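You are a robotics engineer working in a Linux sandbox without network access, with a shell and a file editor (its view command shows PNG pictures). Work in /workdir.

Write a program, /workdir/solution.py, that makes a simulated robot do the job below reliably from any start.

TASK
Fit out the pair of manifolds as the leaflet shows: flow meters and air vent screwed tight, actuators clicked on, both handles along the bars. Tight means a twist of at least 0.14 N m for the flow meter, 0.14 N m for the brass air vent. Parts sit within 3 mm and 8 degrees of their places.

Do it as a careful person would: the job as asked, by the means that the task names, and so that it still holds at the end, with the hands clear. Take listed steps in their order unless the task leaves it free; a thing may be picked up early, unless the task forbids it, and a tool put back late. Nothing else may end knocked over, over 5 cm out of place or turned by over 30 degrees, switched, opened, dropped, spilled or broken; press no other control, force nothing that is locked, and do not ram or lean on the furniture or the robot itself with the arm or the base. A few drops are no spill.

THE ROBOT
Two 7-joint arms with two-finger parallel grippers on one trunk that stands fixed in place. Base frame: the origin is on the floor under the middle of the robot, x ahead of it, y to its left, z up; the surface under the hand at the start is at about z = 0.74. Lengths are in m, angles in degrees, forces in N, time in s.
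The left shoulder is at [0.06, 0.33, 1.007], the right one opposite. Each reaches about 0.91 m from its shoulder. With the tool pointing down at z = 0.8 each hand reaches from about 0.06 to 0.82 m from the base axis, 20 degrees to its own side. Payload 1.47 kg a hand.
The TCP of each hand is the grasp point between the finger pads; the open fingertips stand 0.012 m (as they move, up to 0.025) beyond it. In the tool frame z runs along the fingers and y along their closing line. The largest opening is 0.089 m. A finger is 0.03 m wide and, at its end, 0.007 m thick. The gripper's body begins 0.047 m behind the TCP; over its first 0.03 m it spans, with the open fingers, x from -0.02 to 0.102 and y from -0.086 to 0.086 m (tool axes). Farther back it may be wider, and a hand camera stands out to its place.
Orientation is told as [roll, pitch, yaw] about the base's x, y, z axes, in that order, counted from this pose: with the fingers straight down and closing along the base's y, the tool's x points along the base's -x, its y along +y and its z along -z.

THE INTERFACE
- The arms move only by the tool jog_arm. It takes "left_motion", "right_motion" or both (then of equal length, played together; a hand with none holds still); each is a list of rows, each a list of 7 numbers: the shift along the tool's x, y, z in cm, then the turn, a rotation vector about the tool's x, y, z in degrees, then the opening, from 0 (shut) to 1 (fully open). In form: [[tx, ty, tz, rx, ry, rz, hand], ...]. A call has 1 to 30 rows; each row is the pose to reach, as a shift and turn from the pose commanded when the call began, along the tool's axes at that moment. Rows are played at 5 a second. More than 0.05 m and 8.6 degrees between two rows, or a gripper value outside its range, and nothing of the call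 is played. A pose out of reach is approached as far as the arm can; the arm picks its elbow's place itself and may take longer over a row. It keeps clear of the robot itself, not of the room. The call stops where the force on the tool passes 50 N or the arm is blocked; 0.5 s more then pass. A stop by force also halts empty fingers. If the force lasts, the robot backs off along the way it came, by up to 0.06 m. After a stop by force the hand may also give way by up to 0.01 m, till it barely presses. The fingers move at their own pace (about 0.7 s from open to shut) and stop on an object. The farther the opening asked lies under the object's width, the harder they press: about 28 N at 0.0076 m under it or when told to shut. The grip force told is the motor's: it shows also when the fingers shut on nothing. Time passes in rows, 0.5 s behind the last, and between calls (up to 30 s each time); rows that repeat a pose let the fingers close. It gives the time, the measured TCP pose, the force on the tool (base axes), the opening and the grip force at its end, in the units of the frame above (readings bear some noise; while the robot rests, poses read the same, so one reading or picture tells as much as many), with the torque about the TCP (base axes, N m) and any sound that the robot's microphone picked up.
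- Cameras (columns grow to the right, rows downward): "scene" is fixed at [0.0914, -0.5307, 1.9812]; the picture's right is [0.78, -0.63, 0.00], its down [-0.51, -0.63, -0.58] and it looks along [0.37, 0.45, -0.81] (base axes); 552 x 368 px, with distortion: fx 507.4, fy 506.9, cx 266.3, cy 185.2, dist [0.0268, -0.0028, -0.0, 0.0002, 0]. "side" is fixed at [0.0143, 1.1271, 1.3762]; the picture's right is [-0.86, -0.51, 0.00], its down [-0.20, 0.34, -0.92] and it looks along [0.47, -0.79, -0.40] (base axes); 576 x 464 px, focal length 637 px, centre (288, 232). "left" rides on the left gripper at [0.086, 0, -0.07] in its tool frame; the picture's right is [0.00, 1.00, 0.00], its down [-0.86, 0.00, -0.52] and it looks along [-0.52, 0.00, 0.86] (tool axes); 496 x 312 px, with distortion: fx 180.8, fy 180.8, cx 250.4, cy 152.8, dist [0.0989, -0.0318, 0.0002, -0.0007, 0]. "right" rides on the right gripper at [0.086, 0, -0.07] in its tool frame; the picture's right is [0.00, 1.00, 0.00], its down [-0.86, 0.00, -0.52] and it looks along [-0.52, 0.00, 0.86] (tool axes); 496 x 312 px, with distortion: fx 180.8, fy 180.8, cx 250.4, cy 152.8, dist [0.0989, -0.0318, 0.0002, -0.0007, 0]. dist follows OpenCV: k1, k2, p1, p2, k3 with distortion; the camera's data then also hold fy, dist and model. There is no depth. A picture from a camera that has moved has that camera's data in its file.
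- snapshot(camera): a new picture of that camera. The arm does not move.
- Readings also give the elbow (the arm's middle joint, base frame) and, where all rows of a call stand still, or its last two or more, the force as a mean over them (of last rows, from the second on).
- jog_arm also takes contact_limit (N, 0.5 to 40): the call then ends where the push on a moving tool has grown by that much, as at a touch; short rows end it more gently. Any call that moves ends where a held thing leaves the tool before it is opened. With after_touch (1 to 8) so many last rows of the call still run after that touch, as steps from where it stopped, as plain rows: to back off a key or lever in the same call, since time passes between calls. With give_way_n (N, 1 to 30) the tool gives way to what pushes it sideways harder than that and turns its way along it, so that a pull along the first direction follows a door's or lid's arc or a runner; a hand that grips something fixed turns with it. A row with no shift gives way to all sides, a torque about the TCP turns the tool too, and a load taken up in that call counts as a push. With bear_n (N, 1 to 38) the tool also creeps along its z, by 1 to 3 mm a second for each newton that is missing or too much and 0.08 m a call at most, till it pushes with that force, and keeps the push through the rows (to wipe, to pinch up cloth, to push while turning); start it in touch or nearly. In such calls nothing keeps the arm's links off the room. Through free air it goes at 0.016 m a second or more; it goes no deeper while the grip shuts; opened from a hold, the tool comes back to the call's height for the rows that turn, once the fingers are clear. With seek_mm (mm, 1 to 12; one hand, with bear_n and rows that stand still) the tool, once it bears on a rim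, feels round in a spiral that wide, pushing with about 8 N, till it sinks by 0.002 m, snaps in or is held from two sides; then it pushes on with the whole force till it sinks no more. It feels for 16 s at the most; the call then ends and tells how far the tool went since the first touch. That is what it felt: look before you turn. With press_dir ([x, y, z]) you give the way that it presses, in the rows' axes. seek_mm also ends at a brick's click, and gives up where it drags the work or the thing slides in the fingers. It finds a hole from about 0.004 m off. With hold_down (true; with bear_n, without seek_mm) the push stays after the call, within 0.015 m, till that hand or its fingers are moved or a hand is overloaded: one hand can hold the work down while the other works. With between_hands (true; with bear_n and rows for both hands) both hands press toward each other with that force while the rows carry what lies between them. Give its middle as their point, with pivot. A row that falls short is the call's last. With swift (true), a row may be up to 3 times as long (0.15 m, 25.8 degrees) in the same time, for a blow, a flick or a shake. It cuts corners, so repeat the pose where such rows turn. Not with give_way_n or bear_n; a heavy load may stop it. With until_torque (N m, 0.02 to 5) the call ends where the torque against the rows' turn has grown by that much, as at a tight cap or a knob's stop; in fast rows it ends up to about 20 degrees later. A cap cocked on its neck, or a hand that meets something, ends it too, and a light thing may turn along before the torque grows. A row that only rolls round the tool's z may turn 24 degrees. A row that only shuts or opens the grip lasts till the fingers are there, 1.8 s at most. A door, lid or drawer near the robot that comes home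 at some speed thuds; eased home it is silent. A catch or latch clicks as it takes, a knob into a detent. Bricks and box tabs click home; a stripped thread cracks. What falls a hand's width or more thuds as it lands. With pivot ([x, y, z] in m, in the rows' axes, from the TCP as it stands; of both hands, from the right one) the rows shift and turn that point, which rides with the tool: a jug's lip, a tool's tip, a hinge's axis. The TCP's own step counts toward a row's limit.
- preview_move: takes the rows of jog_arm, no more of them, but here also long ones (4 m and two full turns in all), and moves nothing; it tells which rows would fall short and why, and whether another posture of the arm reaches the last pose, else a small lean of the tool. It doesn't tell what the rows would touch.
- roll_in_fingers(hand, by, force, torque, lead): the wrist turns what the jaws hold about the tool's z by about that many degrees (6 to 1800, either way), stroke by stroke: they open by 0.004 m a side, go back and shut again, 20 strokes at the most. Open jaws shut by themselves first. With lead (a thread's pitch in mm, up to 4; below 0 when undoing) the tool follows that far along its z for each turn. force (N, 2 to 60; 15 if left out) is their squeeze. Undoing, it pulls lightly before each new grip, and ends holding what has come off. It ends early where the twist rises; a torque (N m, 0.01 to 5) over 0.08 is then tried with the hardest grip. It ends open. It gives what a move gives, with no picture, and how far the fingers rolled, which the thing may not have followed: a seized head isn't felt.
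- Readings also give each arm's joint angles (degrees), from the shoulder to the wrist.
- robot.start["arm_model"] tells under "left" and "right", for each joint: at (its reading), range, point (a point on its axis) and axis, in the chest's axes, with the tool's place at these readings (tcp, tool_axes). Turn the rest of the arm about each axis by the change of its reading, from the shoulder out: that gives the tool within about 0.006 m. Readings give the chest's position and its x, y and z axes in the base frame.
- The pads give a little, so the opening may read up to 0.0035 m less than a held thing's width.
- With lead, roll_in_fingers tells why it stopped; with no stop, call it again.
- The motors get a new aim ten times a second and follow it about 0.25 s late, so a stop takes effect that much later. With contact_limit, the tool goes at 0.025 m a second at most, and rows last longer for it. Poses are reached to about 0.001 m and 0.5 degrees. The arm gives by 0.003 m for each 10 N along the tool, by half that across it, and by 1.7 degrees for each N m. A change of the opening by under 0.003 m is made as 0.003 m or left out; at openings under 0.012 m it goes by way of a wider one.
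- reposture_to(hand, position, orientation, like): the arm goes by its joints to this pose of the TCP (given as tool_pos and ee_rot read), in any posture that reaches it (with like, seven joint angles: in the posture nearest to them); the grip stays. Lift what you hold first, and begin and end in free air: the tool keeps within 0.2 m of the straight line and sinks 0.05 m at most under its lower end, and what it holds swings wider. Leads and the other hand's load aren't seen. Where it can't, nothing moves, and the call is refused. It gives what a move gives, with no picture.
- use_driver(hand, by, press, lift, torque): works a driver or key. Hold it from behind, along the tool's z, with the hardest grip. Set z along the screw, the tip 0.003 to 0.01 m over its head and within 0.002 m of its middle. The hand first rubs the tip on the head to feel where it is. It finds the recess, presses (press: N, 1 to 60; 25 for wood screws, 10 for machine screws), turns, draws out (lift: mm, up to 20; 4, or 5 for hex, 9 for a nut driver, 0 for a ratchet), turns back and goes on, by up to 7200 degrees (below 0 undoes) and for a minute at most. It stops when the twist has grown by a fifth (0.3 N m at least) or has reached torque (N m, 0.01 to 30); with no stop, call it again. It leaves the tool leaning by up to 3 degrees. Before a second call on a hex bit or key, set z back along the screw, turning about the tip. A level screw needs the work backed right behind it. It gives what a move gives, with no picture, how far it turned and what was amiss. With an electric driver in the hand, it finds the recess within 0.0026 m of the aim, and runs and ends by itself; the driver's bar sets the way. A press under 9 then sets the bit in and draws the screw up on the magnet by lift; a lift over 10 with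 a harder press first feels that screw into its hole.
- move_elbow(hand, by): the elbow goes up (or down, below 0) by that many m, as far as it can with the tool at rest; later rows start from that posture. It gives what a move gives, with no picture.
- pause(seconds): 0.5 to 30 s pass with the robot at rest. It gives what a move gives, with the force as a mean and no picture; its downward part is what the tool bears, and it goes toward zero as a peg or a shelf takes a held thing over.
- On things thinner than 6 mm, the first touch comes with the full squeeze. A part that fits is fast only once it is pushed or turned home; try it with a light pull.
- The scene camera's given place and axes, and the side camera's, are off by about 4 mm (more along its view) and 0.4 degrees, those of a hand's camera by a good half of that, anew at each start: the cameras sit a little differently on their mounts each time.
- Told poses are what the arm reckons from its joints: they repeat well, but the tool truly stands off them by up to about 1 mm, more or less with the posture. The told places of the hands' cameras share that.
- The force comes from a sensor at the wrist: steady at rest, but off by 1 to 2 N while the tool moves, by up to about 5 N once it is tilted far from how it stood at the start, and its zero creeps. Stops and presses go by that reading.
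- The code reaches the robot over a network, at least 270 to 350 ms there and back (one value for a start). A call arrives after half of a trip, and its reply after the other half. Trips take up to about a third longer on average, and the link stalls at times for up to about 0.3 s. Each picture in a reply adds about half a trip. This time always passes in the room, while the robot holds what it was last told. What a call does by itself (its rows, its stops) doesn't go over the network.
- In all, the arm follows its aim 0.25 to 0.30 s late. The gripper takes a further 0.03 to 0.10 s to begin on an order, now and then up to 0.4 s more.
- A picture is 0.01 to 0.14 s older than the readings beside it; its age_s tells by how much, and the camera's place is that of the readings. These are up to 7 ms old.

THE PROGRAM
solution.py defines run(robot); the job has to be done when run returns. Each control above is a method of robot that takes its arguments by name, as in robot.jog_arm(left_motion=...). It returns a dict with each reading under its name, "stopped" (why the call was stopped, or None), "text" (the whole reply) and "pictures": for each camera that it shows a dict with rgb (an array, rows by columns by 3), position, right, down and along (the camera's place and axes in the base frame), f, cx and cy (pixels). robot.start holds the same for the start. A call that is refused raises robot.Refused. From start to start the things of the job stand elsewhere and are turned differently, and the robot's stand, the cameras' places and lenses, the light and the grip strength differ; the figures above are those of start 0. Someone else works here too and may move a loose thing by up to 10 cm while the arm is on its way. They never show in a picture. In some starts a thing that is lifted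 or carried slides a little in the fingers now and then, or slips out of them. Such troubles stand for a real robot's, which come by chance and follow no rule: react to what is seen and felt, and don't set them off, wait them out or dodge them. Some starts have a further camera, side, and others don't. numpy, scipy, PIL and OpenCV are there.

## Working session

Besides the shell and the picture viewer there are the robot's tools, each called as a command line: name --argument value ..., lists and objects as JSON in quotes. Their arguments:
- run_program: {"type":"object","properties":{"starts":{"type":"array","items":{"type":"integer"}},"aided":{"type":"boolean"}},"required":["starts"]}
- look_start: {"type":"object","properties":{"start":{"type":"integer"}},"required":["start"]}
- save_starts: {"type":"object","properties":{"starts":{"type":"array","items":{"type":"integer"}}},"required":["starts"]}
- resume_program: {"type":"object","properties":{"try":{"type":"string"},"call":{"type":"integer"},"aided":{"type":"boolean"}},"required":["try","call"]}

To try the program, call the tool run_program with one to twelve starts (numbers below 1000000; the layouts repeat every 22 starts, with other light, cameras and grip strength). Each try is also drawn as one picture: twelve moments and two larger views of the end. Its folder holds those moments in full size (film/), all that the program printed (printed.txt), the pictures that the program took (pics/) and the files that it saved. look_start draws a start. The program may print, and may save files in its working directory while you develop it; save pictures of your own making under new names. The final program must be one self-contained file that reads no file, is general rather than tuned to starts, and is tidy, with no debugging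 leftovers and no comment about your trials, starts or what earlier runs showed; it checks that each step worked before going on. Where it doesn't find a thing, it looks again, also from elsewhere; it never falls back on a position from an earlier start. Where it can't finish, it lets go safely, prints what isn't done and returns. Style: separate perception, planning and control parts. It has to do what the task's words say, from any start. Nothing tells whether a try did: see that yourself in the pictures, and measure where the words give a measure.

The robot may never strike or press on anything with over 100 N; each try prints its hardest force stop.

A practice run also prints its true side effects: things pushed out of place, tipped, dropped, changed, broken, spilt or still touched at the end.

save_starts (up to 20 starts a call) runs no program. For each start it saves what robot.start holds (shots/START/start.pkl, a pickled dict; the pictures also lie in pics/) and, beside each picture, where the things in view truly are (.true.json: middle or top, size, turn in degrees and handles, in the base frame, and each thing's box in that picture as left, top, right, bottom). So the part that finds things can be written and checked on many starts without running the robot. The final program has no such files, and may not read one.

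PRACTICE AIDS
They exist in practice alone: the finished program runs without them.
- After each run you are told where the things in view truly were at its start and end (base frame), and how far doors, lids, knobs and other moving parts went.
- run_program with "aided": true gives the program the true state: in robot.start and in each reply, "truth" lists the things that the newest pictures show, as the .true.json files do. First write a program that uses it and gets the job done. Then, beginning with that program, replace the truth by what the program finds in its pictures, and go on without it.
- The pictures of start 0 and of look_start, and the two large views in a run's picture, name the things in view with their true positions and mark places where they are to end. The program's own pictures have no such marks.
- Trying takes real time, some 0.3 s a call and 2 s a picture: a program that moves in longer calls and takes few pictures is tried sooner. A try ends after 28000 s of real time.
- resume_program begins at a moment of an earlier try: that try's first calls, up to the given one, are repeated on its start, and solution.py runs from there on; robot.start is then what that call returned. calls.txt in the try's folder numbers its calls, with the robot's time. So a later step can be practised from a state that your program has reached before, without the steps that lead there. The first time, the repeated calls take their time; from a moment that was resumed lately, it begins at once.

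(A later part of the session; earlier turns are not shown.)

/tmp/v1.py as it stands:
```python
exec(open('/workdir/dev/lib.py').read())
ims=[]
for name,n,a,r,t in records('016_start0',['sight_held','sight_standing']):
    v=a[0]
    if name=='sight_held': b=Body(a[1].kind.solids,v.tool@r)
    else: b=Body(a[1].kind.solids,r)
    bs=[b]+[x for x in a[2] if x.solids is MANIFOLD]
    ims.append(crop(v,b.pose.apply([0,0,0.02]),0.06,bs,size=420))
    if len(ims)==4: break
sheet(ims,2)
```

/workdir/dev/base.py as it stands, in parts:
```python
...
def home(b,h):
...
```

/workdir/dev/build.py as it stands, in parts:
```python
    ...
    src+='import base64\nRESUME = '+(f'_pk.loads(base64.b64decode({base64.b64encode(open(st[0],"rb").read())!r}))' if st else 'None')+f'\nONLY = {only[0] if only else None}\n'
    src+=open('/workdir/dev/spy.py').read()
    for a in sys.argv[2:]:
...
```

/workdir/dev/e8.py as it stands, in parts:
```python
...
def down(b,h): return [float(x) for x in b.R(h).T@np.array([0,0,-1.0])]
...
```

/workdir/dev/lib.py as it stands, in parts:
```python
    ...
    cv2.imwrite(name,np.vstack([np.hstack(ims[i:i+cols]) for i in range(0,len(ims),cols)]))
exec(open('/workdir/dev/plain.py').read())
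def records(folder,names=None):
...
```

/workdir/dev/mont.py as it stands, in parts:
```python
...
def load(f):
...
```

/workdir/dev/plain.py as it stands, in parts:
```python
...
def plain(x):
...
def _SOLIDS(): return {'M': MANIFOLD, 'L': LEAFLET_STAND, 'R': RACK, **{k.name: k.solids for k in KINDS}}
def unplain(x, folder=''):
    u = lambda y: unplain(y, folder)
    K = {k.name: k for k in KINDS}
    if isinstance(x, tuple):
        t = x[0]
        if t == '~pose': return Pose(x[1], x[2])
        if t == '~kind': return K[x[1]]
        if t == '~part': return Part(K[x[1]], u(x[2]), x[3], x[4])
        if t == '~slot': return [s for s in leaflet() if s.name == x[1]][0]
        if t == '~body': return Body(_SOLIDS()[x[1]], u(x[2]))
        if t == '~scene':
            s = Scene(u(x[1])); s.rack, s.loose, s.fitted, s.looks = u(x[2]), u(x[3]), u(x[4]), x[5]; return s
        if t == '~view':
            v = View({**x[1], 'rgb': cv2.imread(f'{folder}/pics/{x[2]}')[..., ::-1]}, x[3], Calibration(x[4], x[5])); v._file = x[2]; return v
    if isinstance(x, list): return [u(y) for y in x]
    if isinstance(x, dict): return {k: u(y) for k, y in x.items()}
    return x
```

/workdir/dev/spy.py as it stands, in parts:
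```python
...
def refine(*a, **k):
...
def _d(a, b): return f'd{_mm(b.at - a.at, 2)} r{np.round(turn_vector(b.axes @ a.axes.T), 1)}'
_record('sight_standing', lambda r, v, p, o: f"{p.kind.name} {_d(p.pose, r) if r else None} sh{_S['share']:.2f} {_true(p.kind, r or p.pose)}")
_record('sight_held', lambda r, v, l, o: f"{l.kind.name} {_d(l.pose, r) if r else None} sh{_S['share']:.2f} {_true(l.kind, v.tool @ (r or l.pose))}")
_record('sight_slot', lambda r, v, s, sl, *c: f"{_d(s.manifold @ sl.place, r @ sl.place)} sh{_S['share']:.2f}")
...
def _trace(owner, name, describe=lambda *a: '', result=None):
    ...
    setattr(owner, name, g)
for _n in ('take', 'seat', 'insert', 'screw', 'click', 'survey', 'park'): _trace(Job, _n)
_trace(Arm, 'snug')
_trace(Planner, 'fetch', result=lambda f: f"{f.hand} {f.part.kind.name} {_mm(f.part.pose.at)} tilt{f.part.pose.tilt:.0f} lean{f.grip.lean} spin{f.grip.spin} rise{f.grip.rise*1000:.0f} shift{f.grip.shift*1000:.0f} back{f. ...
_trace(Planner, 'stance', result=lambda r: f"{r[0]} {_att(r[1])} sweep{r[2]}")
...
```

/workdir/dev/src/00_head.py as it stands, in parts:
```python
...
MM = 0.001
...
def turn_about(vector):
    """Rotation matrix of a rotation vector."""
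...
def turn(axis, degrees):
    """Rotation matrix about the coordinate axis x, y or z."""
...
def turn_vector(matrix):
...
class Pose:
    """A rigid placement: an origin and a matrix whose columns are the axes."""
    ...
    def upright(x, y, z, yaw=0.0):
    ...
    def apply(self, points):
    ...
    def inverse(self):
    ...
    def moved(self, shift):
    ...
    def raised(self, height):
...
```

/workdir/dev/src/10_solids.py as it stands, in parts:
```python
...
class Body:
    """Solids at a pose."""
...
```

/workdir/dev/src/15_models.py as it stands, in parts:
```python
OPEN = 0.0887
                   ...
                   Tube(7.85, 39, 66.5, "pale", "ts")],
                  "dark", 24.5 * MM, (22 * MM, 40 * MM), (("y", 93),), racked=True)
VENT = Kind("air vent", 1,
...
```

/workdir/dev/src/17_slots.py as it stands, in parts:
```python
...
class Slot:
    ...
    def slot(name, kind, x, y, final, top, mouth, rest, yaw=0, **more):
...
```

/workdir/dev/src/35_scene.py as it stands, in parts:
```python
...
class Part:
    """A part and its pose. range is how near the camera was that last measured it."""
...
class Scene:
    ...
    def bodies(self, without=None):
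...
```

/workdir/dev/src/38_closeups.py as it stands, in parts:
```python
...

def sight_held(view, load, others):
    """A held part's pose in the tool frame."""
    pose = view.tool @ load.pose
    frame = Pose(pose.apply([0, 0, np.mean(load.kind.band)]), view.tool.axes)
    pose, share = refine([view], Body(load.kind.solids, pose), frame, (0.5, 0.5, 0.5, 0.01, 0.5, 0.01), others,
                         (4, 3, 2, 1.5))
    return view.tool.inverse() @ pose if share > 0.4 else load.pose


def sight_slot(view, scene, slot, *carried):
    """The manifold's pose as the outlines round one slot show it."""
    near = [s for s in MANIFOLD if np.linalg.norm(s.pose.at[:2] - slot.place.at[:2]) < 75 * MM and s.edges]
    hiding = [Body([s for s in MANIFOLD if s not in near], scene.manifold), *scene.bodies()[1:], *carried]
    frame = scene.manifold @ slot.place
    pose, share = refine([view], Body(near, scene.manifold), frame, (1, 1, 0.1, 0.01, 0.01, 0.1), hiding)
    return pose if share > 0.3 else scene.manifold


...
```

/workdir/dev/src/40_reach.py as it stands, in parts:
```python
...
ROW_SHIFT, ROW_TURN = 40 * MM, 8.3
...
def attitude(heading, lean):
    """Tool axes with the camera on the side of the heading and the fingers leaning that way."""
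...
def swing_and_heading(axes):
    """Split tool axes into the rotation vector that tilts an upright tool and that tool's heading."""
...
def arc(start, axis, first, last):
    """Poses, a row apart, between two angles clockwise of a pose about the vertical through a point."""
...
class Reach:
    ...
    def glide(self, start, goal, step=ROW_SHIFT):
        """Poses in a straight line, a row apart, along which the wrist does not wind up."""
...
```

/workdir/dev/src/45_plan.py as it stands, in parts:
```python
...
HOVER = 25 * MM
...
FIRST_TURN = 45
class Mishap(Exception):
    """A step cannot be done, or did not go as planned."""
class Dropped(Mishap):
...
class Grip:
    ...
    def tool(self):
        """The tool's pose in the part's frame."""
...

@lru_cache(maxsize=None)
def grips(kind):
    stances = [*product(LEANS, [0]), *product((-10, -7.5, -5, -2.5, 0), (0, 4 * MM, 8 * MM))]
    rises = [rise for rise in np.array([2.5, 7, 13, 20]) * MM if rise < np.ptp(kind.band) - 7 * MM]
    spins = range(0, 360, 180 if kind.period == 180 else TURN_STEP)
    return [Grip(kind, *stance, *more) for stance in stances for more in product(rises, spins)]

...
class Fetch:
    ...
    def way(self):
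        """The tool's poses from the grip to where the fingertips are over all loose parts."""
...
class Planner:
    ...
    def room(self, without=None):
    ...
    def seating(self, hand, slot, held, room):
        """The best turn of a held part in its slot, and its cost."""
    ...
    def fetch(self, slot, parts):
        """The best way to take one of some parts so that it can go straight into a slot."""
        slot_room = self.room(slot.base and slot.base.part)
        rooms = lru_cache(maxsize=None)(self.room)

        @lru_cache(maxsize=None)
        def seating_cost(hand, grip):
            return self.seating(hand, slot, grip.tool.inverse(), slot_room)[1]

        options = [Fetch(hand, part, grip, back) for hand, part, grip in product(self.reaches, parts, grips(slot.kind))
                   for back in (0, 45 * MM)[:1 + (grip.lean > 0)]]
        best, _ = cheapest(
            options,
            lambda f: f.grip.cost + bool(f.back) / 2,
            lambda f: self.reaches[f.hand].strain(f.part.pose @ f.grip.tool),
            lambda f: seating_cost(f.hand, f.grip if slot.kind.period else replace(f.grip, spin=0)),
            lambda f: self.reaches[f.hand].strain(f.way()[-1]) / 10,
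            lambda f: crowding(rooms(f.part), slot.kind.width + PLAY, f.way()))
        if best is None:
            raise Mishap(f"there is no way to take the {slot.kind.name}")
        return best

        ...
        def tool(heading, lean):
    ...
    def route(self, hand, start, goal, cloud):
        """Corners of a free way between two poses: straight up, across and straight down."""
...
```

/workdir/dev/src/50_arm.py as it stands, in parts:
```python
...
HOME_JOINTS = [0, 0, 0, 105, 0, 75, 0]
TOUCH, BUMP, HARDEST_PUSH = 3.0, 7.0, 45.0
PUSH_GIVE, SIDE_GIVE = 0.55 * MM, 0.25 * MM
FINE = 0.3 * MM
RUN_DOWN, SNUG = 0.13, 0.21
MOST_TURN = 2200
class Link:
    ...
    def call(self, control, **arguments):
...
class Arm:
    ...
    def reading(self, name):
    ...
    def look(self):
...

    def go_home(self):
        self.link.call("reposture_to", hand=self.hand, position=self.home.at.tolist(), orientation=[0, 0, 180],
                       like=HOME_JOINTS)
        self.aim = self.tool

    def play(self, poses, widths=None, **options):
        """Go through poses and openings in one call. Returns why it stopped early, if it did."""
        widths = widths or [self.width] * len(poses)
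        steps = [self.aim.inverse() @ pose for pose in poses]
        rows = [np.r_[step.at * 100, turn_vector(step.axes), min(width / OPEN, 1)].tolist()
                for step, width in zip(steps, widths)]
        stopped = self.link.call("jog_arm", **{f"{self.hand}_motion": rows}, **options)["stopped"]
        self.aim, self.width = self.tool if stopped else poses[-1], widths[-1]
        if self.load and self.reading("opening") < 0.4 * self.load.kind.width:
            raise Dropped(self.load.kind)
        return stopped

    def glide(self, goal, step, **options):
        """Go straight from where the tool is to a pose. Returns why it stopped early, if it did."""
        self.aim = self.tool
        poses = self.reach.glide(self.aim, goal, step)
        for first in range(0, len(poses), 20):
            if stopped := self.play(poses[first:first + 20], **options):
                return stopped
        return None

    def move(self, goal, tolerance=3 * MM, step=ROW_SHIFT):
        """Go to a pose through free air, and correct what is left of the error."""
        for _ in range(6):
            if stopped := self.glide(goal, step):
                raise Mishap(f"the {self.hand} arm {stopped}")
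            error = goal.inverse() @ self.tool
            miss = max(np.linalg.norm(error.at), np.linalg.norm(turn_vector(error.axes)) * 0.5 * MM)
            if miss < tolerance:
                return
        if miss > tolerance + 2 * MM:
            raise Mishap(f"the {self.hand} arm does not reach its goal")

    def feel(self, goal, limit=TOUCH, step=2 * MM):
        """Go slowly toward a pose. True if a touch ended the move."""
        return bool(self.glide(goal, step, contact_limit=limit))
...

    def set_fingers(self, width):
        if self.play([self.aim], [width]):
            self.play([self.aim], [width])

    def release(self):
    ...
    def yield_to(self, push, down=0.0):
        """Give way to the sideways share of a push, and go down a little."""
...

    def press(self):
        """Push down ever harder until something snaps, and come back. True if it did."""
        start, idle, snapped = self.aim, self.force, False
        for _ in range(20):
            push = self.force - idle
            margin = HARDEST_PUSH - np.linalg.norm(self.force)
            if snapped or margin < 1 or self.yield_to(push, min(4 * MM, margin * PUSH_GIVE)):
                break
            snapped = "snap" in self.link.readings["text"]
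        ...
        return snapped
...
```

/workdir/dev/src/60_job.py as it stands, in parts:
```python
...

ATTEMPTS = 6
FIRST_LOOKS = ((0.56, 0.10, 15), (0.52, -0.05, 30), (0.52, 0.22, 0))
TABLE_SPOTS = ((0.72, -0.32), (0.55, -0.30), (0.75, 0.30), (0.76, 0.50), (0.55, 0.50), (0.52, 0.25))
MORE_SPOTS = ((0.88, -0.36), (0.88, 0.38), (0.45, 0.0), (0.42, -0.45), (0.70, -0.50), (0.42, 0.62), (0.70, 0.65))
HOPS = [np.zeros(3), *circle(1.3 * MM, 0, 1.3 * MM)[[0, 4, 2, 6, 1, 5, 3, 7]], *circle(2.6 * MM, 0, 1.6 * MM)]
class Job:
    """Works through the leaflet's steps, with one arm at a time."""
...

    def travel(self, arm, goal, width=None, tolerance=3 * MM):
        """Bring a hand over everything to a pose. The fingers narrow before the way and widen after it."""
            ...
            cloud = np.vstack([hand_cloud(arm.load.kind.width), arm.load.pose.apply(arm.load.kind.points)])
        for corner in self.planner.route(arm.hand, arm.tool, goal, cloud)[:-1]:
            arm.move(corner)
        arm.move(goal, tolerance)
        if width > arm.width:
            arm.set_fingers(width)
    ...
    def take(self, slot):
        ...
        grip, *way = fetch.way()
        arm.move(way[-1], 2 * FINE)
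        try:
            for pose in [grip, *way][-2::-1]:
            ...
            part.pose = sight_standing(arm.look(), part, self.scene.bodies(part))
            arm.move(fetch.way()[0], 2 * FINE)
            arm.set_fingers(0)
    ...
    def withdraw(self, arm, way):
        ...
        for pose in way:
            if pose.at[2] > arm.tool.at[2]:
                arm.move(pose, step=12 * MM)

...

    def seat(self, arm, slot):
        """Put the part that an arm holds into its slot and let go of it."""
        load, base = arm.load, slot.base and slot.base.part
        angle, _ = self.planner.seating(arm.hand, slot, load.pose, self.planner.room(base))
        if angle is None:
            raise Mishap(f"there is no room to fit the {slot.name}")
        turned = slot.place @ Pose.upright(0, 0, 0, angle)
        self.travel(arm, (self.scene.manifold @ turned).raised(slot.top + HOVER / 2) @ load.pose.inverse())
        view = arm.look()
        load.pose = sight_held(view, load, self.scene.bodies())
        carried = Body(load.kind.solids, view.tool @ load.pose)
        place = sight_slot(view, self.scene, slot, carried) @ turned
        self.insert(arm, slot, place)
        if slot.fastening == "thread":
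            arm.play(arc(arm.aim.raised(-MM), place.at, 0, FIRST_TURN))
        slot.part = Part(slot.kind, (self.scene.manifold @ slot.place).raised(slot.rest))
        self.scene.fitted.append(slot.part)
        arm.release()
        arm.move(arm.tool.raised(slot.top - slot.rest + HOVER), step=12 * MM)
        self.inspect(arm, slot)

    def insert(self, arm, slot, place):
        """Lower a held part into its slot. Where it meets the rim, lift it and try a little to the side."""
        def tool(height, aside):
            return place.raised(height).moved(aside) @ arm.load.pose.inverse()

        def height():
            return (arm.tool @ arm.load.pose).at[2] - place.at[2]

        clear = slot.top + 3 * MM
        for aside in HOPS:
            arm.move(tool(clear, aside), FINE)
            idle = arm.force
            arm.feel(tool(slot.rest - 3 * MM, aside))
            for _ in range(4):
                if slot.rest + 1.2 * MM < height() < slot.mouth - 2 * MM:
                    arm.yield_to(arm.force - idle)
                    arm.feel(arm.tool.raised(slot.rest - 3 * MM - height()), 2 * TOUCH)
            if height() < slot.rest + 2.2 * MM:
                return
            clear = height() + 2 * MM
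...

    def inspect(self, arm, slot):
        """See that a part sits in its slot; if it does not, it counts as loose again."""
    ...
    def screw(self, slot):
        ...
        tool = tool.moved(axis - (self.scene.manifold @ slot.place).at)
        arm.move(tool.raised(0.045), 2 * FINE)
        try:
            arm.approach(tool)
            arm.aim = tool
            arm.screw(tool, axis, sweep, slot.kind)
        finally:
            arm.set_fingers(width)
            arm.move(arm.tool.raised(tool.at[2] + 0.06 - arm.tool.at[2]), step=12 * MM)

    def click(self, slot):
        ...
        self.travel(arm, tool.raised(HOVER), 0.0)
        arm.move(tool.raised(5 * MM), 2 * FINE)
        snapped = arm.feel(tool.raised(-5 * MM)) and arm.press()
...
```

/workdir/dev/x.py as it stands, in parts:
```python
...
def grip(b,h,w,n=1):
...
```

View /workdir/v/a.png

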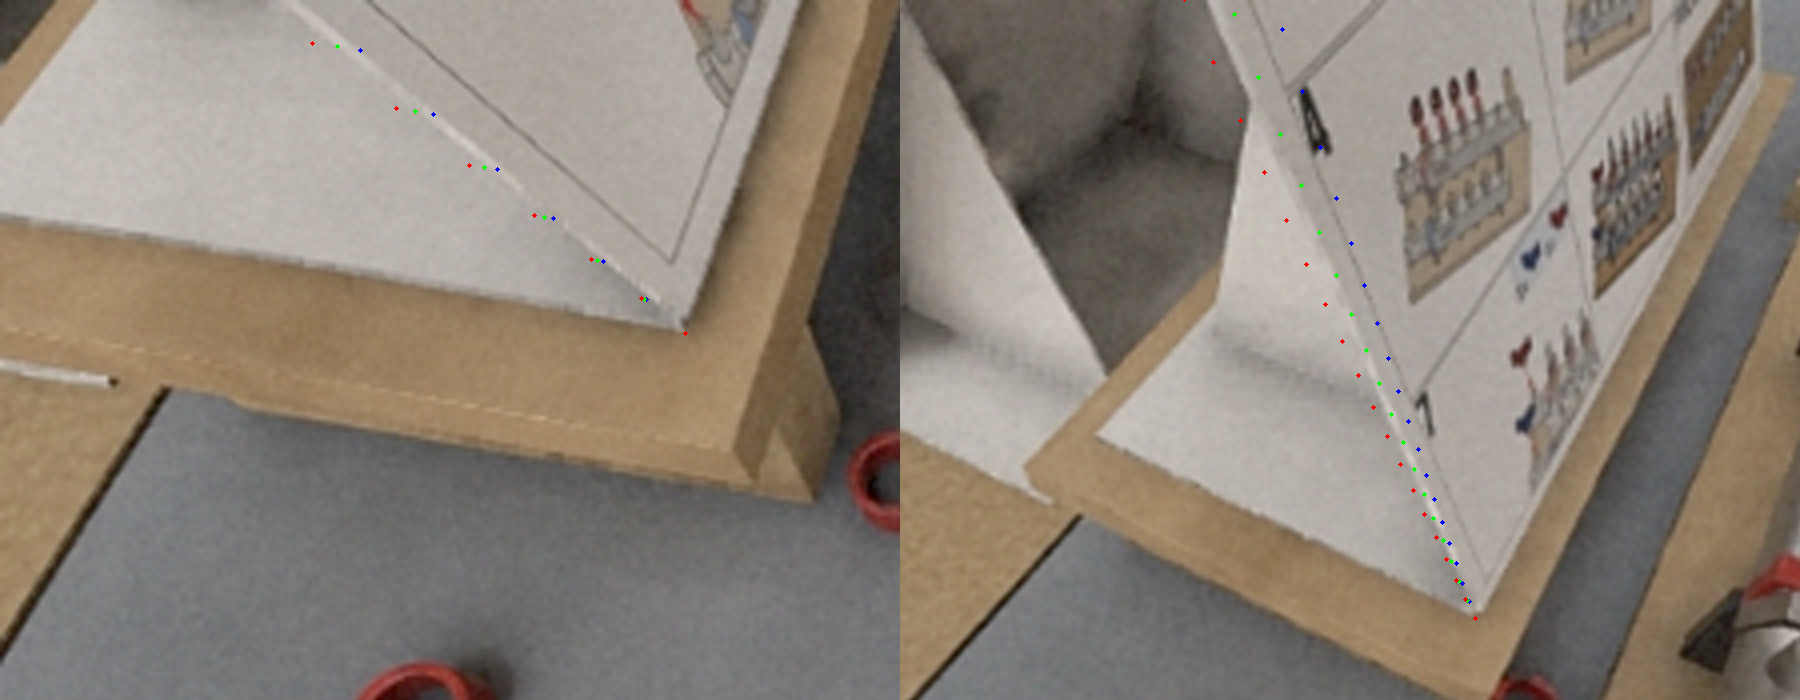

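```bash
cd /workdir; ls runs/016_start0/pics | grep png | tr '\n' ' '; grep snapshot runs/016_start0/log.txt | awk '{print $1}' | tr '\n' ' '; grep snapshot runs/016_start0/calls.txt | awk '{print $1}' | tr '\n' ' '
```

```text
000_left.png 000_right.png 000_scene.png 000_side.png 005_right.png 008_right.png 010_right.png 013_right.png 015_right.png 018_right.png 023_left.png 025_left.png 028_left.png 031_left.png 034_left.png 036_left.png 039_left.png 041_left.png 044_left.png 046_left.png 054_left.png 069_left.png 317_left.png 480_left.png 491_left.png 504_left.png 515_left.png #4 #6 #8 #10 #12 #14 #18 #20 #22 #24 #26 #28 #30 #32 #34 #36 #42 #54 #278 #434 #445 #457 #468 4 6 8 10 12 14 18 20 22 24 26 28 30 32 34 36 42 54 278 434 445 457 468 
```

```bash
cd /workdir; python - <<'E'
def sub(f,a,b):
    s=open(f).read(); assert s.count(a)==1,(f,a,s.count(a)); open(f,'w').write(s.replace(a,b))
sub('dev/plain.py',"cv2.imread(f'{folder}/pics/{x[2]}')","cv2.imread(_picture_file(folder, x[1]))")
sub('dev/plain.py',"def unplain(","""@lru_cache(maxsize=None)
def _pictures(folder):
    import glob, json
    return {(tuple(j['position']), j.get('age_s')): f[:-4] + 'png' for f in glob.glob(folder + '/pics/*.json') if 'true' not in f for j in [json.load(open(f))]}
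def _picture_file(folder, pic): return _pictures(folder)[(tuple(float(p) for p in pic['position']), pic.get('age_s'))]
def unplain(""")
E
OMP_NUM_THREADS=1 python /tmp/v1.py
```

```text
(no output)
```

View /workdir/v/a.png

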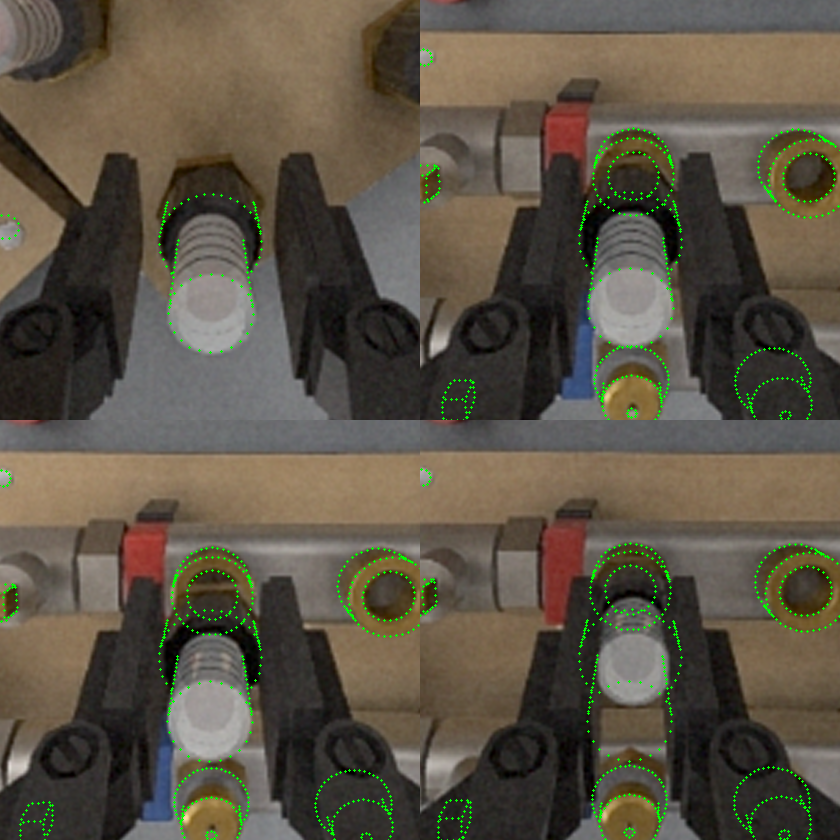

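```bash
cd /workdir; cat > dev/e12.py <<'E'
def run(robot):
    job=Job(robot); rng=np.random.default_rng(1)
    for a in job.arms.values(): a.go_home()
    a=job.arms['left']; out={}
    for mode in ('t1','t0.6','aim','slow'):
        errs=[]
        for k in range(8):
            goal=Pose(np.array([0.68,0.12,0.98])+rng.uniform(-1,1,3)*[0.04,0.1,0.01],attitude(rng.uniform(-40,40),20))
            a.glide(goal.raised(0.01),ROW_SHIFT); e=[]
            if mode=='slow':
                g=Pose(goal.at,a.tool.axes); e.append(a.tool.at-goal.raised(0.01).at)
                for j in range(1,6):
                    err=a.tool.at-goal.raised(0.01-0.002*(j-1)).at
                    a.play([a.aim.moved(-err*0.8).raised(-0.002)]); e.append(a.tool.at-goal.raised(0.01-0.002*j).at)
            else:
                a.play([a.aim.raised(-0.01)]); e.append(a.tool.at-goal.at)
                for j in range(5):
                    if mode=='aim': a.play([a.aim])
                    else: a.play([a.aim.moved((goal.at-a.tool.at)*float(mode[1:]))])
                    e.append(a.tool.at-goal.at)
            errs.append(e); 
        E=np.array(errs)*1000
        print(mode,'rms xy',np.round(np.sqrt((E[...,:2]**2).sum(-1).mean(0)),2),'z',np.round(np.sqrt((E[...,2]**2).mean(0)),2),'rot',np.round(turn_vector(a.tool.axes@goal.axes.T),1))
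        for e in E[:2]: print('   ',' '.join(str(np.round(x,1)) for x in e))
E
python dev/build.py dev extra=dev/e12.py
```

```text
1940 lines
```

run_program --starts '[0]' --aided true

```text
start 0: the program ran to its end; ended at 279 s after 218 calls; force stops 0; side effects: none; picture: runs/017_start0/film.png
truly, at the start (base frame, m): red lock ring middle [0.703, 0.276, 0.747], turned -96.0 degrees; red lock ring middle [0.731, 0.348, 0.747], turned -91.0 degrees; red lock ring middle [0.781, 0.209, 0.747], turned -95.0 degrees; red lock ring middle [0.906, 0.318, 0.747], turned -67.0 degrees; red thermometer middle [0.667, -0.339, 0.764], turned -96.0 degrees; red butterfly handle middle [0.542, 0.448, 0.752], turned -39.0 degrees; blue thermometer middle [0.674, -0.269, 0.764], turned -96.0 degrees; blue butterfly handle middle [0.724, 0.44, 0.752], turned 9.0 degrees; flow meter middle [0.54, -0.254, 0.785], turned -96.0 degrees; valve actuator middle [0.471, 0.195, 0.766], turned -103.0 degrees; flow meter middle [0.605, -0.261, 0.785], turned -81.0 degrees; valve actuator middle [0.561, 0.33, 0.766], turned -62.0 degrees; flow meter middle [0.532, -0.324, 0.785], turned -66.0 degrees; valve actuator middle [0.633, 0.261, 0.766], turned -73.0 degrees; flow meter middle [0.597, -0.331, 0.785], turned -51.0 degrees; valve actuator middle [0.668, 0.368, 0.766], turned -113.0 degrees
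truly, at the end (base frame, m): red lock ring middle [0.703, 0.276, 0.747], turned -96.0 degrees; red lock ring middle [0.731, 0.348, 0.747], turned -91.0 degrees; red lock ring middle [0.781, 0.209, 0.747], turned -95.0 degrees; red lock ring middle [0.906, 0.318, 0.747], turned -67.0 degrees; red thermometer middle [0.667, -0.339, 0.764], turned -96.0 degrees; red butterfly handle middle [0.542, 0.448, 0.752], turned -39.0 degrees; blue thermometer middle [0.674, -0.269, 0.764], turned -96.0 degrees; blue butterfly handle middle [0.724, 0.44, 0.752], turned 9.0 degrees; flow meter middle [0.54, -0.254, 0.785], turned -96.0 degrees; valve actuator middle [0.471, 0.195, 0.766], turned -103.0 degrees; flow meter middle [0.605, -0.261, 0.785], turned -81.0 degrees; valve actuator middle [0.561, 0.33, 0.766], turned -62.0 degrees; flow meter middle [0.532, -0.324, 0.785], turned -66.0 degrees; valve actuator middle [0.633, 0.261, 0.766], turned -73.0 degrees; flow meter middle [0.597, -0.331, 0.785], turned -51.0 degrees; valve actuator middle [0.668, 0.368, 0.766], turned -113.0 degrees
t1 rms xy [0.71 0.42 0.73 0.92 0.62 0.63] z [0.86 0.46 0.47 0.52 0.3  0.42] rot [ 0.3 -0.2  0.2]
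    [ 1.3 -0.4  2. ] [-0.  -0.4 -0.2] [ 0.1 -0.2 -0.1] [-1.   0.8 -0.1] [ 0.3 -0.5  0.1] [ 0.3 -0.4  0. ]
    [ 0.8  0.6 -0.4] [-0.  -0.4  1. ] [-0.7  0.5  0. ] [ 0.2 -0.4 -1.1] [0.3 0.  0.5] [ 0.2 -0.1  0.4]
t0.6 rms xy [0.74 0.59 0.69 0.67 0.7  0.64] z [0.51 0.34 0.43 0.55 0.63 0.48] rot [-0.5 -0.2  0. ]
    [-0.6 -0.2  0. ] [-0.5 -0.1  0.2] [-0.5 -0.1  0.1] [ 0.9 -0.   0.1] [-0.5 -0.1  0.4] [-0.4 -0.1  0. ]
    [-0.2 -0.  -1.1] [0.2 0.5 0.3] [0.2 0.5 0.2] [ 0.7 -0.1  0.2] [-0.5 -0.3  0.5] [ 0.2  0.5 -1.2]
aim rms xy [0.55 0.53 0.55 0.55 0.59 0.58] z [0.49 0.33 0.32 0.32 0.32 0.32] rot [ 0.1 -0.1 -0.2]
    [ 0.9 -0.2  0.9] [ 0.6 -0.2  0.5] [ 0.6 -0.2  0.5] [ 0.6 -0.2  0.5] [ 0.6 -0.2  0.5] [ 0.6 -0.2  0.5]
    [ 0.2  0.5 -0.7] [ 0.2  0.4 -0.6] [ 0.2  0.4 -0.6] [ 0.2  0.4 -0.6] [ 0.2  0.4 -0.6] [ 0.2  0.4 -0.6]
slow rms xy [0.64 0.62 0.58 0.54 0.63 0.54] z [0.44 0.56 0.36 0.4  0.41 0.4 ] rot [ 0.1 -0.   0.2]
    [-0.2  0.3  0.2] [ 0.   0.1 -0.1] [-0.1 -0.3 -0.3] [ 0.2 -0.1 -0.3] [ 0.2 -0.4  0.6] [-0.6  0.4  0.1]
    [ 0.5 -0.5 -0.8] [ 0.4 -0.   0.3] [-0.6  0.7 -0.2] [ 0.3 -0.   0.4] [ 0.2 -0.1 -0. ] [ 0.4 -0.1 -0.1]
```

```bash
cd /workdir; python - <<'E'
def sub(f,a,b):
    s=open(f).read(); assert s.count(a)==1,(f,a,s.count(a)); open(f,'w').write(s.replace(a,b))
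def between(f,a,b,new):
    s=open(f).read(); i=s.index(a); j=s.index(b,i); open(f,'w').write(s[:i]+new+s[j:])
f='dev/src/50_arm.py'
sub(f,"FINE = 0.3 * MM\n","")
between(f,"    def go_home","    def set_fingers",'''    def go_home(self):
        self.link.call("reposture_to", hand=self.hand, position=self.home.at.tolist(), orientation=[0, 0, 180],
                       like=HOME_JOINTS)
        self.aim = self.tool

    def play(self, poses, widths=None, **options):
        """Go through poses and openings in one call. Returns why it stopped early, if it did."""
        widths = widths or [self.width] * len(poses)
        start, steps = self.aim, [self.aim.inverse() @ pose for pose in poses]
        rows = [np.r_[step.at * 100, turn_vector(step.axes), min(width / OPEN, 1)].tolist()
                for step, width in zip(steps, widths)]
        stopped = self.link.call("jog_arm", **{f"{self.hand}_motion": rows}, **options)["stopped"]
        self.aim, self.width = self.tool if stopped else poses[-1], widths[-1]
        if stopped and "row's line" in stopped:
            line = poses[-1].at - start.at
            self.aim = Pose(start.at + line * ((self.tool.at - start.at) @ line) / (line @ line + 1e-12), poses[-1].axes)
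        if self.load and self.reading("opening") < 0.8 * self.load.kind.width:
            raise Dropped(self.load.kind)
        return stopped

    def glide(self, goal, step, **options):
        """Go straight to a pose. Returns why it stopped early, if it did."""
        poses = self.reach.glide(self.aim, goal, step)
        for first in range(0, len(poses), 20):
            if stopped := self.play(poses[first:first + 20], **options):
                return stopped
        return None

    def arrived(self):
        """Whether the tool is at its aim. The aim is drawn toward the tool, all the way if it is far off."""
        shift, rotation = self.tool.at - self.aim.at, turn_vector(self.tool.axes @ self.aim.axes.T)
        near = np.linalg.norm(shift) < 2.2 * MM and np.linalg.norm(rotation) < 1.5
        share = 0.25 if near else 1.0
        self.aim = Pose(self.aim.at + share * shift, turn_about(share * rotation) @ self.aim.axes)
        return near

    def move(self, goal, step=ROW_SHIFT):
        """Go to a pose through free air."""
        for _ in range(3):
            idle = self.force
            if stopped := self.glide(goal, step):
                raise Mishap(f"the {self.hand} arm {stopped}")
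            if self.arrived():
                return
            if np.linalg.norm(self.force - idle) > BUMP:
                break
        raise Mishap(f"the {self.hand} arm does not reach its goal")

    def feel(self, goal, limit=TOUCH, step=2 * MM):
        """Go slowly toward a pose. True if a touch ended the move."""
        if np.linalg.norm(turn_vector(goal.axes @ self.aim.axes.T)) > 0.5:
            self.play([Pose(self.aim.at, goal.axes)])
        return bool(self.glide(goal, step, contact_limit=limit))

    def approach(self, goal):
        """Go slowly to a pose among things, none of which may be in the way."""
        if self.feel(goal, BUMP, 6 * MM):
            raise Mishap(f"the {self.hand} hand met something on its way")
        if not self.arrived():
            self.move(goal)

''')
f='dev/src/60_job.py'
sub(f,"def travel(self, arm, goal, width=None, tolerance=3 * MM):","def travel(self, arm, goal, width=None):")
sub(f,"""        for corner in self.planner.route(arm.hand, arm.tool, goal, cloud)[:-1]:
            arm.move(corner)
        arm.move(goal, tolerance)
""","""        for corner in self.planner.route(arm.hand, arm.aim, goal, cloud):
            arm.move(corner)
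""")
sub(f,"""        arm.move(way[-1], 2 * FINE)
""","""        arm.move(way[-1])
""")
sub(f,"arm.move(fetch.way()[0], 2 * FINE)","arm.move(fetch.way()[0])")
sub(f,"arm.move(tool.raised(0.045), 2 * FINE)","arm.move(tool.raised(0.045))")
sub(f,"arm.move(tool.raised(5 * MM), 2 * FINE)","arm.move(tool.raised(8 * MM))")
sub(f,"            arm.aim = tool\n","")
sub(f,"arm.move(arm.tool.raised(tool.at[2] + 0.06 - arm.tool.at[2]), step=12 * MM)","arm.move(arm.aim.raised(tool.at[2] + 0.06 - arm.aim.at[2]), 12 * MM)")
between(f,"    def seat(","    def inspect",'''    def seat(self, arm, slot):
        """Put the part that an arm holds into its slot and let go of it."""
        load, base = arm.load, slot.base and slot.base.part
        angle, _ = self.planner.seating(arm.hand, slot, load.pose, self.planner.room(base))
        if angle is None:
            raise Mishap(f"there is no room to fit the {slot.name}")
        turned = slot.place @ Pose.upright(0, 0, 0, angle)
        hover = (self.scene.manifold @ turned).raised(slot.top + HOVER) @ load.pose.inverse()
        self.travel(arm, hover)
        try:
            place = self.insert(arm, slot, turned)
        except Mishap:
            arm.move(arm.aim.raised(hover.at[2] - arm.aim.at[2]), 12 * MM)
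            raise
        if slot.fastening == "thread":
            arm.play(arc(arm.aim.raised(-MM), place.at, 0, FIRST_TURN))
        slot.part = Part(slot.kind, (self.scene.manifold @ slot.place).raised(slot.rest))
        self.scene.fitted.append(slot.part)
        arm.release()
        arm.move(arm.aim.raised(hover.at[2] - arm.aim.at[2]), 12 * MM)
        self.inspect(arm, slot)

    def aim_at(self, arm, slot, doubt):
        """Measure a held part and its slot in one picture. Returns the manifold's pose."""
        view = arm.look()
        arm.load.pose = sight_held(view, arm.load, self.scene.bodies(), doubt)
        return sight_slot(view, self.scene, slot, Body(slot.kind.solids, view.tool @ arm.load.pose))

    def insert(self, arm, slot, turned):
        """Lower a held part into its slot; returns its place there.

        If it does not go in at once, set it on the rim to feel how far it has
        slid in the fingers, then try the middle again and places round it.
        """
        place = self.aim_at(arm, slot, 5.0) @ turned
        if arm.lower(slot, place, slot.top + 8 * MM) < slot.rest + SEATED:
            return place
        clear = max(arm.height_over(place), slot.mouth) + slot.mouth - slot.rest + 2 * MM
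        slid = arm.lower(slot, place.moved(arm.aim.axes[:, 1] * 4 * MM), clear) - slot.mouth
        arm.load.pose = arm.load.pose.moved(-slid * arm.aim.axes[2])
        arm.move(arm.aim.raised(3 * MM))
        place = self.aim_at(arm, slot, 0.3) @ turned
        for aside in HOPS:
            if arm.lower(slot, place.moved(aside), slot.mouth + 3 * MM) < slot.rest + SEATED:
                return place
        raise Mishap(f"the {slot.name} does not go in")

''')
sub(f,"ATTEMPTS = 6\n","ATTEMPTS = 6\nSEATED = 2.5 * MM\n")
sub(f,"arm.move(pose, step=12 * MM)","arm.move(pose, 12 * MM)")
sub(f,"if pose.at[2] > arm.tool.at[2]:","if pose.at[2] > arm.aim.at[2]:")
f='dev/src/50_arm.py'
sub(f,"    def press(self):",'''    def height_over(self, place):
        """How far the foot of the load stands above a place."""
        return self.tool.apply(self.load.pose.at)[2] - place.at[2]

    def lower(self, slot, place, clear):
        """Bring the load over a place at a clear height and down until it touches. Returns its height there."""
        def tool(height):
            return place.raised(height) @ self.load.pose.inverse()

        if self.height_over(place) < clear:
            self.move(self.aim.raised(clear - self.height_over(place)), 8 * MM)
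        self.move(tool(clear))
        idle, bottom = self.force, slot.rest - 4 * MM
        self.feel(tool(bottom))
        if slot.rest + MM < self.height_over(place) < slot.mouth - 2 * MM:
            self.yield_to(self.force - idle)
            self.feel(self.aim.raised(bottom - self.height_over(place)), BUMP)
        return self.height_over(place)

    def press(self):''')
f='dev/src/38_closeups.py'
between(f,"def sight_held","def sight_slot",'''def sight_held(view, load, others, doubt):
    """A held part's pose in the tool frame. doubt is how many millimetres it may have slid down."""
    def fit(drop):
        pose = (view.tool @ load.pose).raised(-drop * MM)
        frame = Pose(pose.apply([0, 0, np.mean(load.kind.band)]), turn("z", swing_and_heading(view.tool.axes)[1]))
        slack = (0.7, 0.5, min(doubt, 2), 0.01, 1, 0.01)
        return refine([view], Body(load.kind.solids, pose), frame, slack, others, (3, 2, 1.5))

    drops = np.arange(0, 2 * doubt, 2.5)
    _, (pose, share) = max(((drop, fit(drop)) for drop in drops), key=lambda pair: pair[1][1] - 0.005 * pair[0])
    return view.tool.inverse() @ pose if share > 0.4 else load.pose


''')
sub('dev/src/15_models.py','24.5 * MM, (22 * MM, 40 * MM)','24.5 * MM, (20.5 * MM, 40 * MM)')
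sub('dev/src/45_plan.py','lambda f: f.grip.cost + bool(f.back) / 2,','lambda f: f.grip.cost + bool(f.back) / 2 + (f.part.pose.at[1] * self.reaches[f.hand].side < -0.1),')
sub('dev/spy.py',"""lambda r, v, l, o: f"{l.kind.name} {_d(l.pose, r) if r else None}""","""lambda r, v, l, o, d: f"{l.kind.name} {_d(v.tool @ l.pose, v.tool @ r) if r else None}""")
sub('dev/spy.py',"_trace(Arm, 'snug')","_trace(Arm, 'snug')\n_trace(Arm, 'lower', result=lambda r: f'{r*1000:.1f}')")
sub('dev/spy.py',"'screw', 'click', 'survey', 'park')","'screw', 'click', 'park')")
E
python dev/build.py dev
```

```text
1953 lines
```

run_program --starts '[0,1,2,4]' --aided true

```text
start 0: the program ran to its end; ended at 1954 s after 1038 calls; force stops 0; side effects: hm red handle is still touched; picture: runs/018_start0/film.png
truly, at the start (base frame, m): red lock ring middle [0.703, 0.276, 0.747], turned -96.0 degrees; red lock ring middle [0.731, 0.348, 0.747], turned -91.0 degrees; red lock ring middle [0.781, 0.209, 0.747], turned -95.0 degrees; red lock ring middle [0.906, 0.318, 0.747], turned -67.0 degrees; red thermometer middle [0.667, -0.339, 0.764], turned -96.0 degrees; red butterfly handle middle [0.542, 0.448, 0.752], turned -39.0 degrees; blue thermometer middle [0.674, -0.269, 0.764], turned -96.0 degrees; blue butterfly handle middle [0.724, 0.44, 0.752], turned 9.0 degrees; flow meter middle [0.54, -0.254, 0.785], turned -96.0 degrees; valve actuator middle [0.471, 0.195, 0.766], turned -103.0 degrees; flow meter middle [0.605, -0.261, 0.785], turned -81.0 degrees; valve actuator middle [0.561, 0.33, 0.766], turned -62.0 degrees; flow meter middle [0.532, -0.324, 0.785], turned -66.0 degrees; valve actuator middle [0.633, 0.261, 0.766], turned -73.0 degrees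; flow meter middle [0.597, -0.331, 0.785], turned -51.0 degrees; valve actuator middle [0.668, 0.368, 0.766], turned -113.0 degrees
truly, at the end (base frame, m): red lock ring middle [0.704, -0.005, 0.863], turned -96.0 degrees; red lock ring middle [0.706, -0.065, 0.863], turned -150.0 degrees; red lock ring middle [0.781, 0.209, 0.747], turned -95.0 degrees; red lock ring middle [0.705, 0.116, 0.863], turned -72.0 degrees; red thermometer middle [0.705, -0.125, 0.848], turned -87.0 degrees; red butterfly handle middle [0.415, 0.416, 1.002], turned 0.0 degrees; blue thermometer middle [0.605, -0.124, 0.823], turned -88.0 degrees; blue butterfly handle middle [0.605, 0.186, 0.835], turned -89.0 degrees; flow meter middle [0.705, -0.005, 0.87], turned 115.0 degrees; valve actuator middle [0.605, 0.055, 0.849], turned -149.0 degrees; flow meter middle [0.705, -0.065, 0.87], turned 145.0 degrees; valve actuator middle [0.605, -0.065, 0.849], turned -92.0 degrees; flow meter middle [0.705, 0.055, 0.87], turned 176.0 degrees; valve actuator middle [0.605, 0.115, 0.849], turned -58.0 degrees; flow meter middle [0.705, 0.115, 0.87], turned -168.0 degrees; valve actuator middle [0.605, -0.005, 0.849], turned -173.0 degrees
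lock ring 2: the left hand met something on its way
lock ring 2: the left hand met something on its way
lock ring 2: the left hand met something on its way
lock ring 2: the left hand met something on its way
lock ring 2: the left hand met something on its way
lock ring 2: the left arm stopped in row 1 (left hand): the arm was blocked (forearm on something outside); the commanded pose is now the measured one
red handle: the red handle slipped out of the fingers
red handle: the red handle does not go in
red handle: the red handle does not go in
red handle: the red handle does not go in
red handle: the red handle does not go in
red handle: the red handle does not go in
Not done: lock ring 2, red handle
calls 1038 sim 1954 s real 1861 s cpu 60 s

start 1: the program ran to its end; ended at 1058 s after 430 calls; force stops 0; side effects: none; picture: runs/018_start1/film.png
truly, at the start (base frame, m): red lock ring middle [0.691, 0.262, 0.747], turned -93.0 degrees; red lock ring middle [0.697, 0.408, 0.747], turned -92.0 degrees; red lock ring middle [0.892, 0.277, 0.747], turned -121.0 degrees; red lock ring middle [0.834, 0.286, 0.747], turned -112.0 degrees; red thermometer middle [0.754, -0.351, 0.764], turned -67.0 degrees; red butterfly handle middle [0.584, 0.405, 0.752], turned -13.0 degrees; blue thermometer middle [0.726, -0.287, 0.764], turned -67.0 degrees; blue butterfly handle middle [0.66, 0.343, 0.752], turned -4.0 degrees; flow meter middle [0.602, -0.34, 0.785], turned -67.0 degrees; valve actuator middle [0.453, 0.168, 0.766], turned -90.0 degrees; flow meter middle [0.662, -0.314, 0.785], turned -52.0 degrees; valve actuator middle [0.517, 0.335, 0.766], turned -75.0 degrees; flow meter middle [0.63, -0.404, 0.785], turned -37.0 degrees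; valve actuator middle [0.775, 0.204, 0.766], turned -115.0 degrees; flow meter middle [0.69, -0.379, 0.785], turned -22.0 degrees; valve actuator middle [0.585, 0.316, 0.766], turned -104.0 degrees
truly, at the end (base frame, m): red lock ring middle [0.706, -0.004, 0.863], turned -33.0 degrees; red lock ring middle [0.706, -0.065, 0.863], turned -152.0 degrees; red lock ring middle [0.892, 0.277, 0.747], turned -121.0 degrees; red lock ring middle [0.704, 0.055, 0.863], turned -66.0 degrees; red thermometer middle [0.754, -0.351, 0.764], turned -66.0 degrees; red butterfly handle middle [0.584, 0.405, 0.752], turned -13.0 degrees; blue thermometer middle [0.726, -0.287, 0.764], turned -66.0 degrees; blue butterfly handle middle [0.66, 0.343, 0.752], turned -4.0 degrees; flow meter middle [0.705, 0.115, 0.87], turned 178.0 degrees; valve actuator middle [0.453, 0.168, 0.766], turned -90.0 degrees; flow meter middle [0.705, 0.055, 0.87], turned -169.0 degrees; valve actuator middle [0.531, 0.178, 0.761], turned -105.0 degrees; flow meter middle [0.705, -0.065, 0.87], turned -171.0 degrees; valve actuator middle [0.775, 0.204, 0.766], turned -115.0 degrees; flow meter middle [0.705, -0.005, 0.87], turned -156.0 degrees; valve actuator middle [0.585, 0.316, 0.766], turned -104.0 degrees
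lock ring 1: the left arm does not reach its goal
lock ring 1: the left arm does not reach its goal
lock ring 1: the left arm does not reach its goal
lock ring 1: the left arm does not reach its goal
lock ring 1: the left arm does not reach its goal
lock ring 1: the left arm does not reach its goal
actuator 4: the left arm does not reach its goal
actuator 4: the left arm does not reach its goal
actuator 4: the left arm does not reach its goal
actuator 4: the left arm does not reach its goal
actuator 4: the left arm does not reach its goal
actuator 4: the left arm does not reach its goal
HEARD 430 heard: thud | stopped in row 9 (left hand): the held thing left the tool
Stopped: the actuator slipped out of the fingers
Not done: lock ring 1, actuator 4, actuator 3, actuator 2, actuator 1, blue thermometer, red thermometer, blue handle, red handle
calls 430 sim 1058 s real 943 s cpu 36 s

start 2: the program ran to its end; ended at 1533 s after 866 calls; force stops 0; side effects: hm actuator0 is still touched; picture: runs/018_start2/film.png
truly, at the start (base frame, m): red lock ring middle [0.736, 0.305, 0.747], turned -116.0 degrees; red lock ring middle [0.73, 0.36, 0.747], turned -90.0 degrees; red lock ring middle [0.905, 0.272, 0.747], turned -107.0 degrees; red lock ring middle [0.812, 0.276, 0.747], turned -94.0 degrees; red thermometer middle [0.683, -0.334, 0.764], turned -84.0 degrees; red butterfly handle middle [0.703, 0.479, 0.752], turned -7.0 degrees; blue thermometer middle [0.676, -0.264, 0.764], turned -84.0 degrees; blue butterfly handle middle [0.785, 0.418, 0.752], turned 18.0 degrees; flow meter middle [0.542, -0.277, 0.785], turned -84.0 degrees; valve actuator middle [0.548, 0.307, 0.766], turned -75.0 degrees; flow meter middle [0.607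, -0.271, 0.785], turned -69.0 degrees; valve actuator middle [0.477, 0.293, 0.766], turned -56.0 degrees; flow meter middle [0.549, -0.347, 0.785], turned -54.0 degrees; valve actuator middle [0.663, 0.262, 0.766], turned -83.0 degrees; flow meter middle [0.614, -0.34, 0.785], turned -39.0 degrees; valve actuator middle [0.67, 0.363, 0.766], turned -67.0 degrees
truly, at the end (base frame, m): red lock ring middle [0.705, -0.064, 0.863], turned -131.0 degrees; red lock ring middle [0.705, -0.005, 0.863], turned -89.0 degrees; red lock ring middle [0.705, 0.116, 0.863], turned -92.0 degrees; red lock ring middle [0.705, 0.055, 0.863], turned -109.0 degrees; red thermometer middle [0.683, -0.334, 0.764], turned -84.0 degrees; red butterfly handle middle [0.703, 0.479, 0.752], turned -7.0 degrees; blue thermometer middle [0.676, -0.264, 0.764], turned -84.0 degrees; blue butterfly handle middle [0.785, 0.418, 0.752], turned 18.0 degrees; flow meter middle [0.705, -0.065, 0.87], turned 145.0 degrees; valve actuator middle [0.419, 0.419, 1.012], turned -74.0 degrees; flow meter middle [0.705, -0.005, 0.87], turned 156.0 degrees; valve actuator middle [0.477, 0.293, 0.766], turned -56.0 degrees; flow meter middle [0.705, 0.055, 0.87], turned -175.0 degrees; valve actuator middle [0.663, 0.262, 0.766], turned -83.0 degrees; flow meter middle [0.705, 0.115, 0.87], turned -152.0 degrees; valve actuator middle [0.67, 0.363, 0.766], turned -67.0 degrees
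lock ring 3: the fingers missed the lock ring
actuator 4: the left arm does not reach its goal
actuator 4: the left arm does not reach its goal
actuator 4: the left arm does not reach its goal
actuator 4: the left arm does not reach its goal
actuator 4: the left arm does not reach its goal
actuator 4: the left arm does not reach its goal
Stopped: reposture_to was refused: it found no way there; nothing moved
Not done: actuator 4, actuator 3, actuator 2, actuator 1, blue thermometer, red thermometer, blue handle, red handle
calls 865 sim 1532 s real 1414 s cpu 36 s

start 4: the program ran to its end; ended at 1305 s after 603 calls; force stops 0; side effects: none; picture: runs/018_start4/film.png
truly, at the start (base frame, m): red lock ring middle [0.73, 0.256, 0.747], turned -119.0 degrees; red lock ring middle [0.732, 0.32, 0.747], turned -98.0 degrees; red lock ring middle [0.838, 0.282, 0.747], turned -72.0 degrees; red lock ring middle [0.753, 0.381, 0.747], turned -71.0 degrees; red thermometer middle [0.622, -0.368, 0.764], turned -107.0 degrees; red butterfly handle middle [0.638, 0.424, 0.752], turned 6.0 degrees; blue thermometer middle [0.643, -0.301, 0.764], turned -107.0 degrees; blue butterfly handle middle [0.76, 0.434, 0.752], turned -12.0 degrees; flow meter middle [0.514, -0.261, 0.785], turned -107.0 degrees; valve actuator middle [0.523, 0.324, 0.766], turned -97.0 degrees; flow meter middle [0.576, -0.281, 0.785], turned -92.0 degrees; valve actuator middle [0.556, 0.4, 0.766], turned -72.0 degrees; flow meter middle [0.493, -0.328, 0.785], turned -77.0 degrees; valve actuator middle [0.591, 0.281, 0.766], turned -76.0 degrees; flow meter middle [0.555, -0.348, 0.785], turned -62.0 degrees; valve actuator middle [0.662, 0.346, 0.766], turned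 -95.0 degrees
truly, at the end (base frame, m): red lock ring middle [0.705, 0.054, 0.863], turned -75.0 degrees; red lock ring middle [0.705, -0.065, 0.863], turned -143.0 degrees; red lock ring middle [0.705, 0.115, 0.863], turned -44.0 degrees; red lock ring middle [0.705, -0.005, 0.863], turned -71.0 degrees; red thermometer middle [0.705, -0.125, 0.848], turned -89.0 degrees; red butterfly handle middle [0.705, 0.185, 0.86], turned -90.0 degrees; blue thermometer middle [0.642, -0.303, 0.764], turned -107.0 degrees; blue butterfly handle middle [0.605, 0.185, 0.835], turned -90.0 degrees; flow meter middle [0.705, 0.115, 0.87], turned 122.0 degrees; valve actuator middle [0.605, -0.065, 0.849], turned -127.0 degrees; flow meter middle [0.705, -0.065, 0.87], turned 80.0 degrees; valve actuator middle [0.531, 0.47, 0.761], turned 149.0 degrees; flow meter middle [0.705, 0.055, 0.87], turned 165.0 degrees; valve actuator middle [0.605, 0.055, 0.849], turned -122.0 degrees; flow meter middle [0.705, -0.005, 0.87], turned 115.0 degrees; valve actuator middle [0.605, -0.005, 0.849], turned -156.0 degrees
air vent: the air vent is not in its place
air vent: the fingers missed the air vent
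air vent: the fingers missed the air vent
air vent: the fingers missed the air vent
air vent: the right arm does not reach its goal
air vent: the fingers missed the air vent
actuator 2: the actuator slipped out of the fingers
actuator 1: there is no room to look from
actuator 1: there is no room to look from
actuator 1: there is no room to look from
actuator 1: there is no room to look from
actuator 1: there is no room to look from
actuator 1: there is no room to look from
blue thermometer: there is no way to take the blue thermometer
blue thermometer: there is no way to take the blue thermometer
blue thermometer: there is no way to take the blue thermometer
blue thermometer: there is no way to take the blue thermometer
blue thermometer: there is no way to take the blue thermometer
blue thermometer: there is no way to take the blue thermometer
Not done: air vent, actuator 1, blue thermometer
calls 603 sim 1305 s real 1200 s cpu 75 s
```

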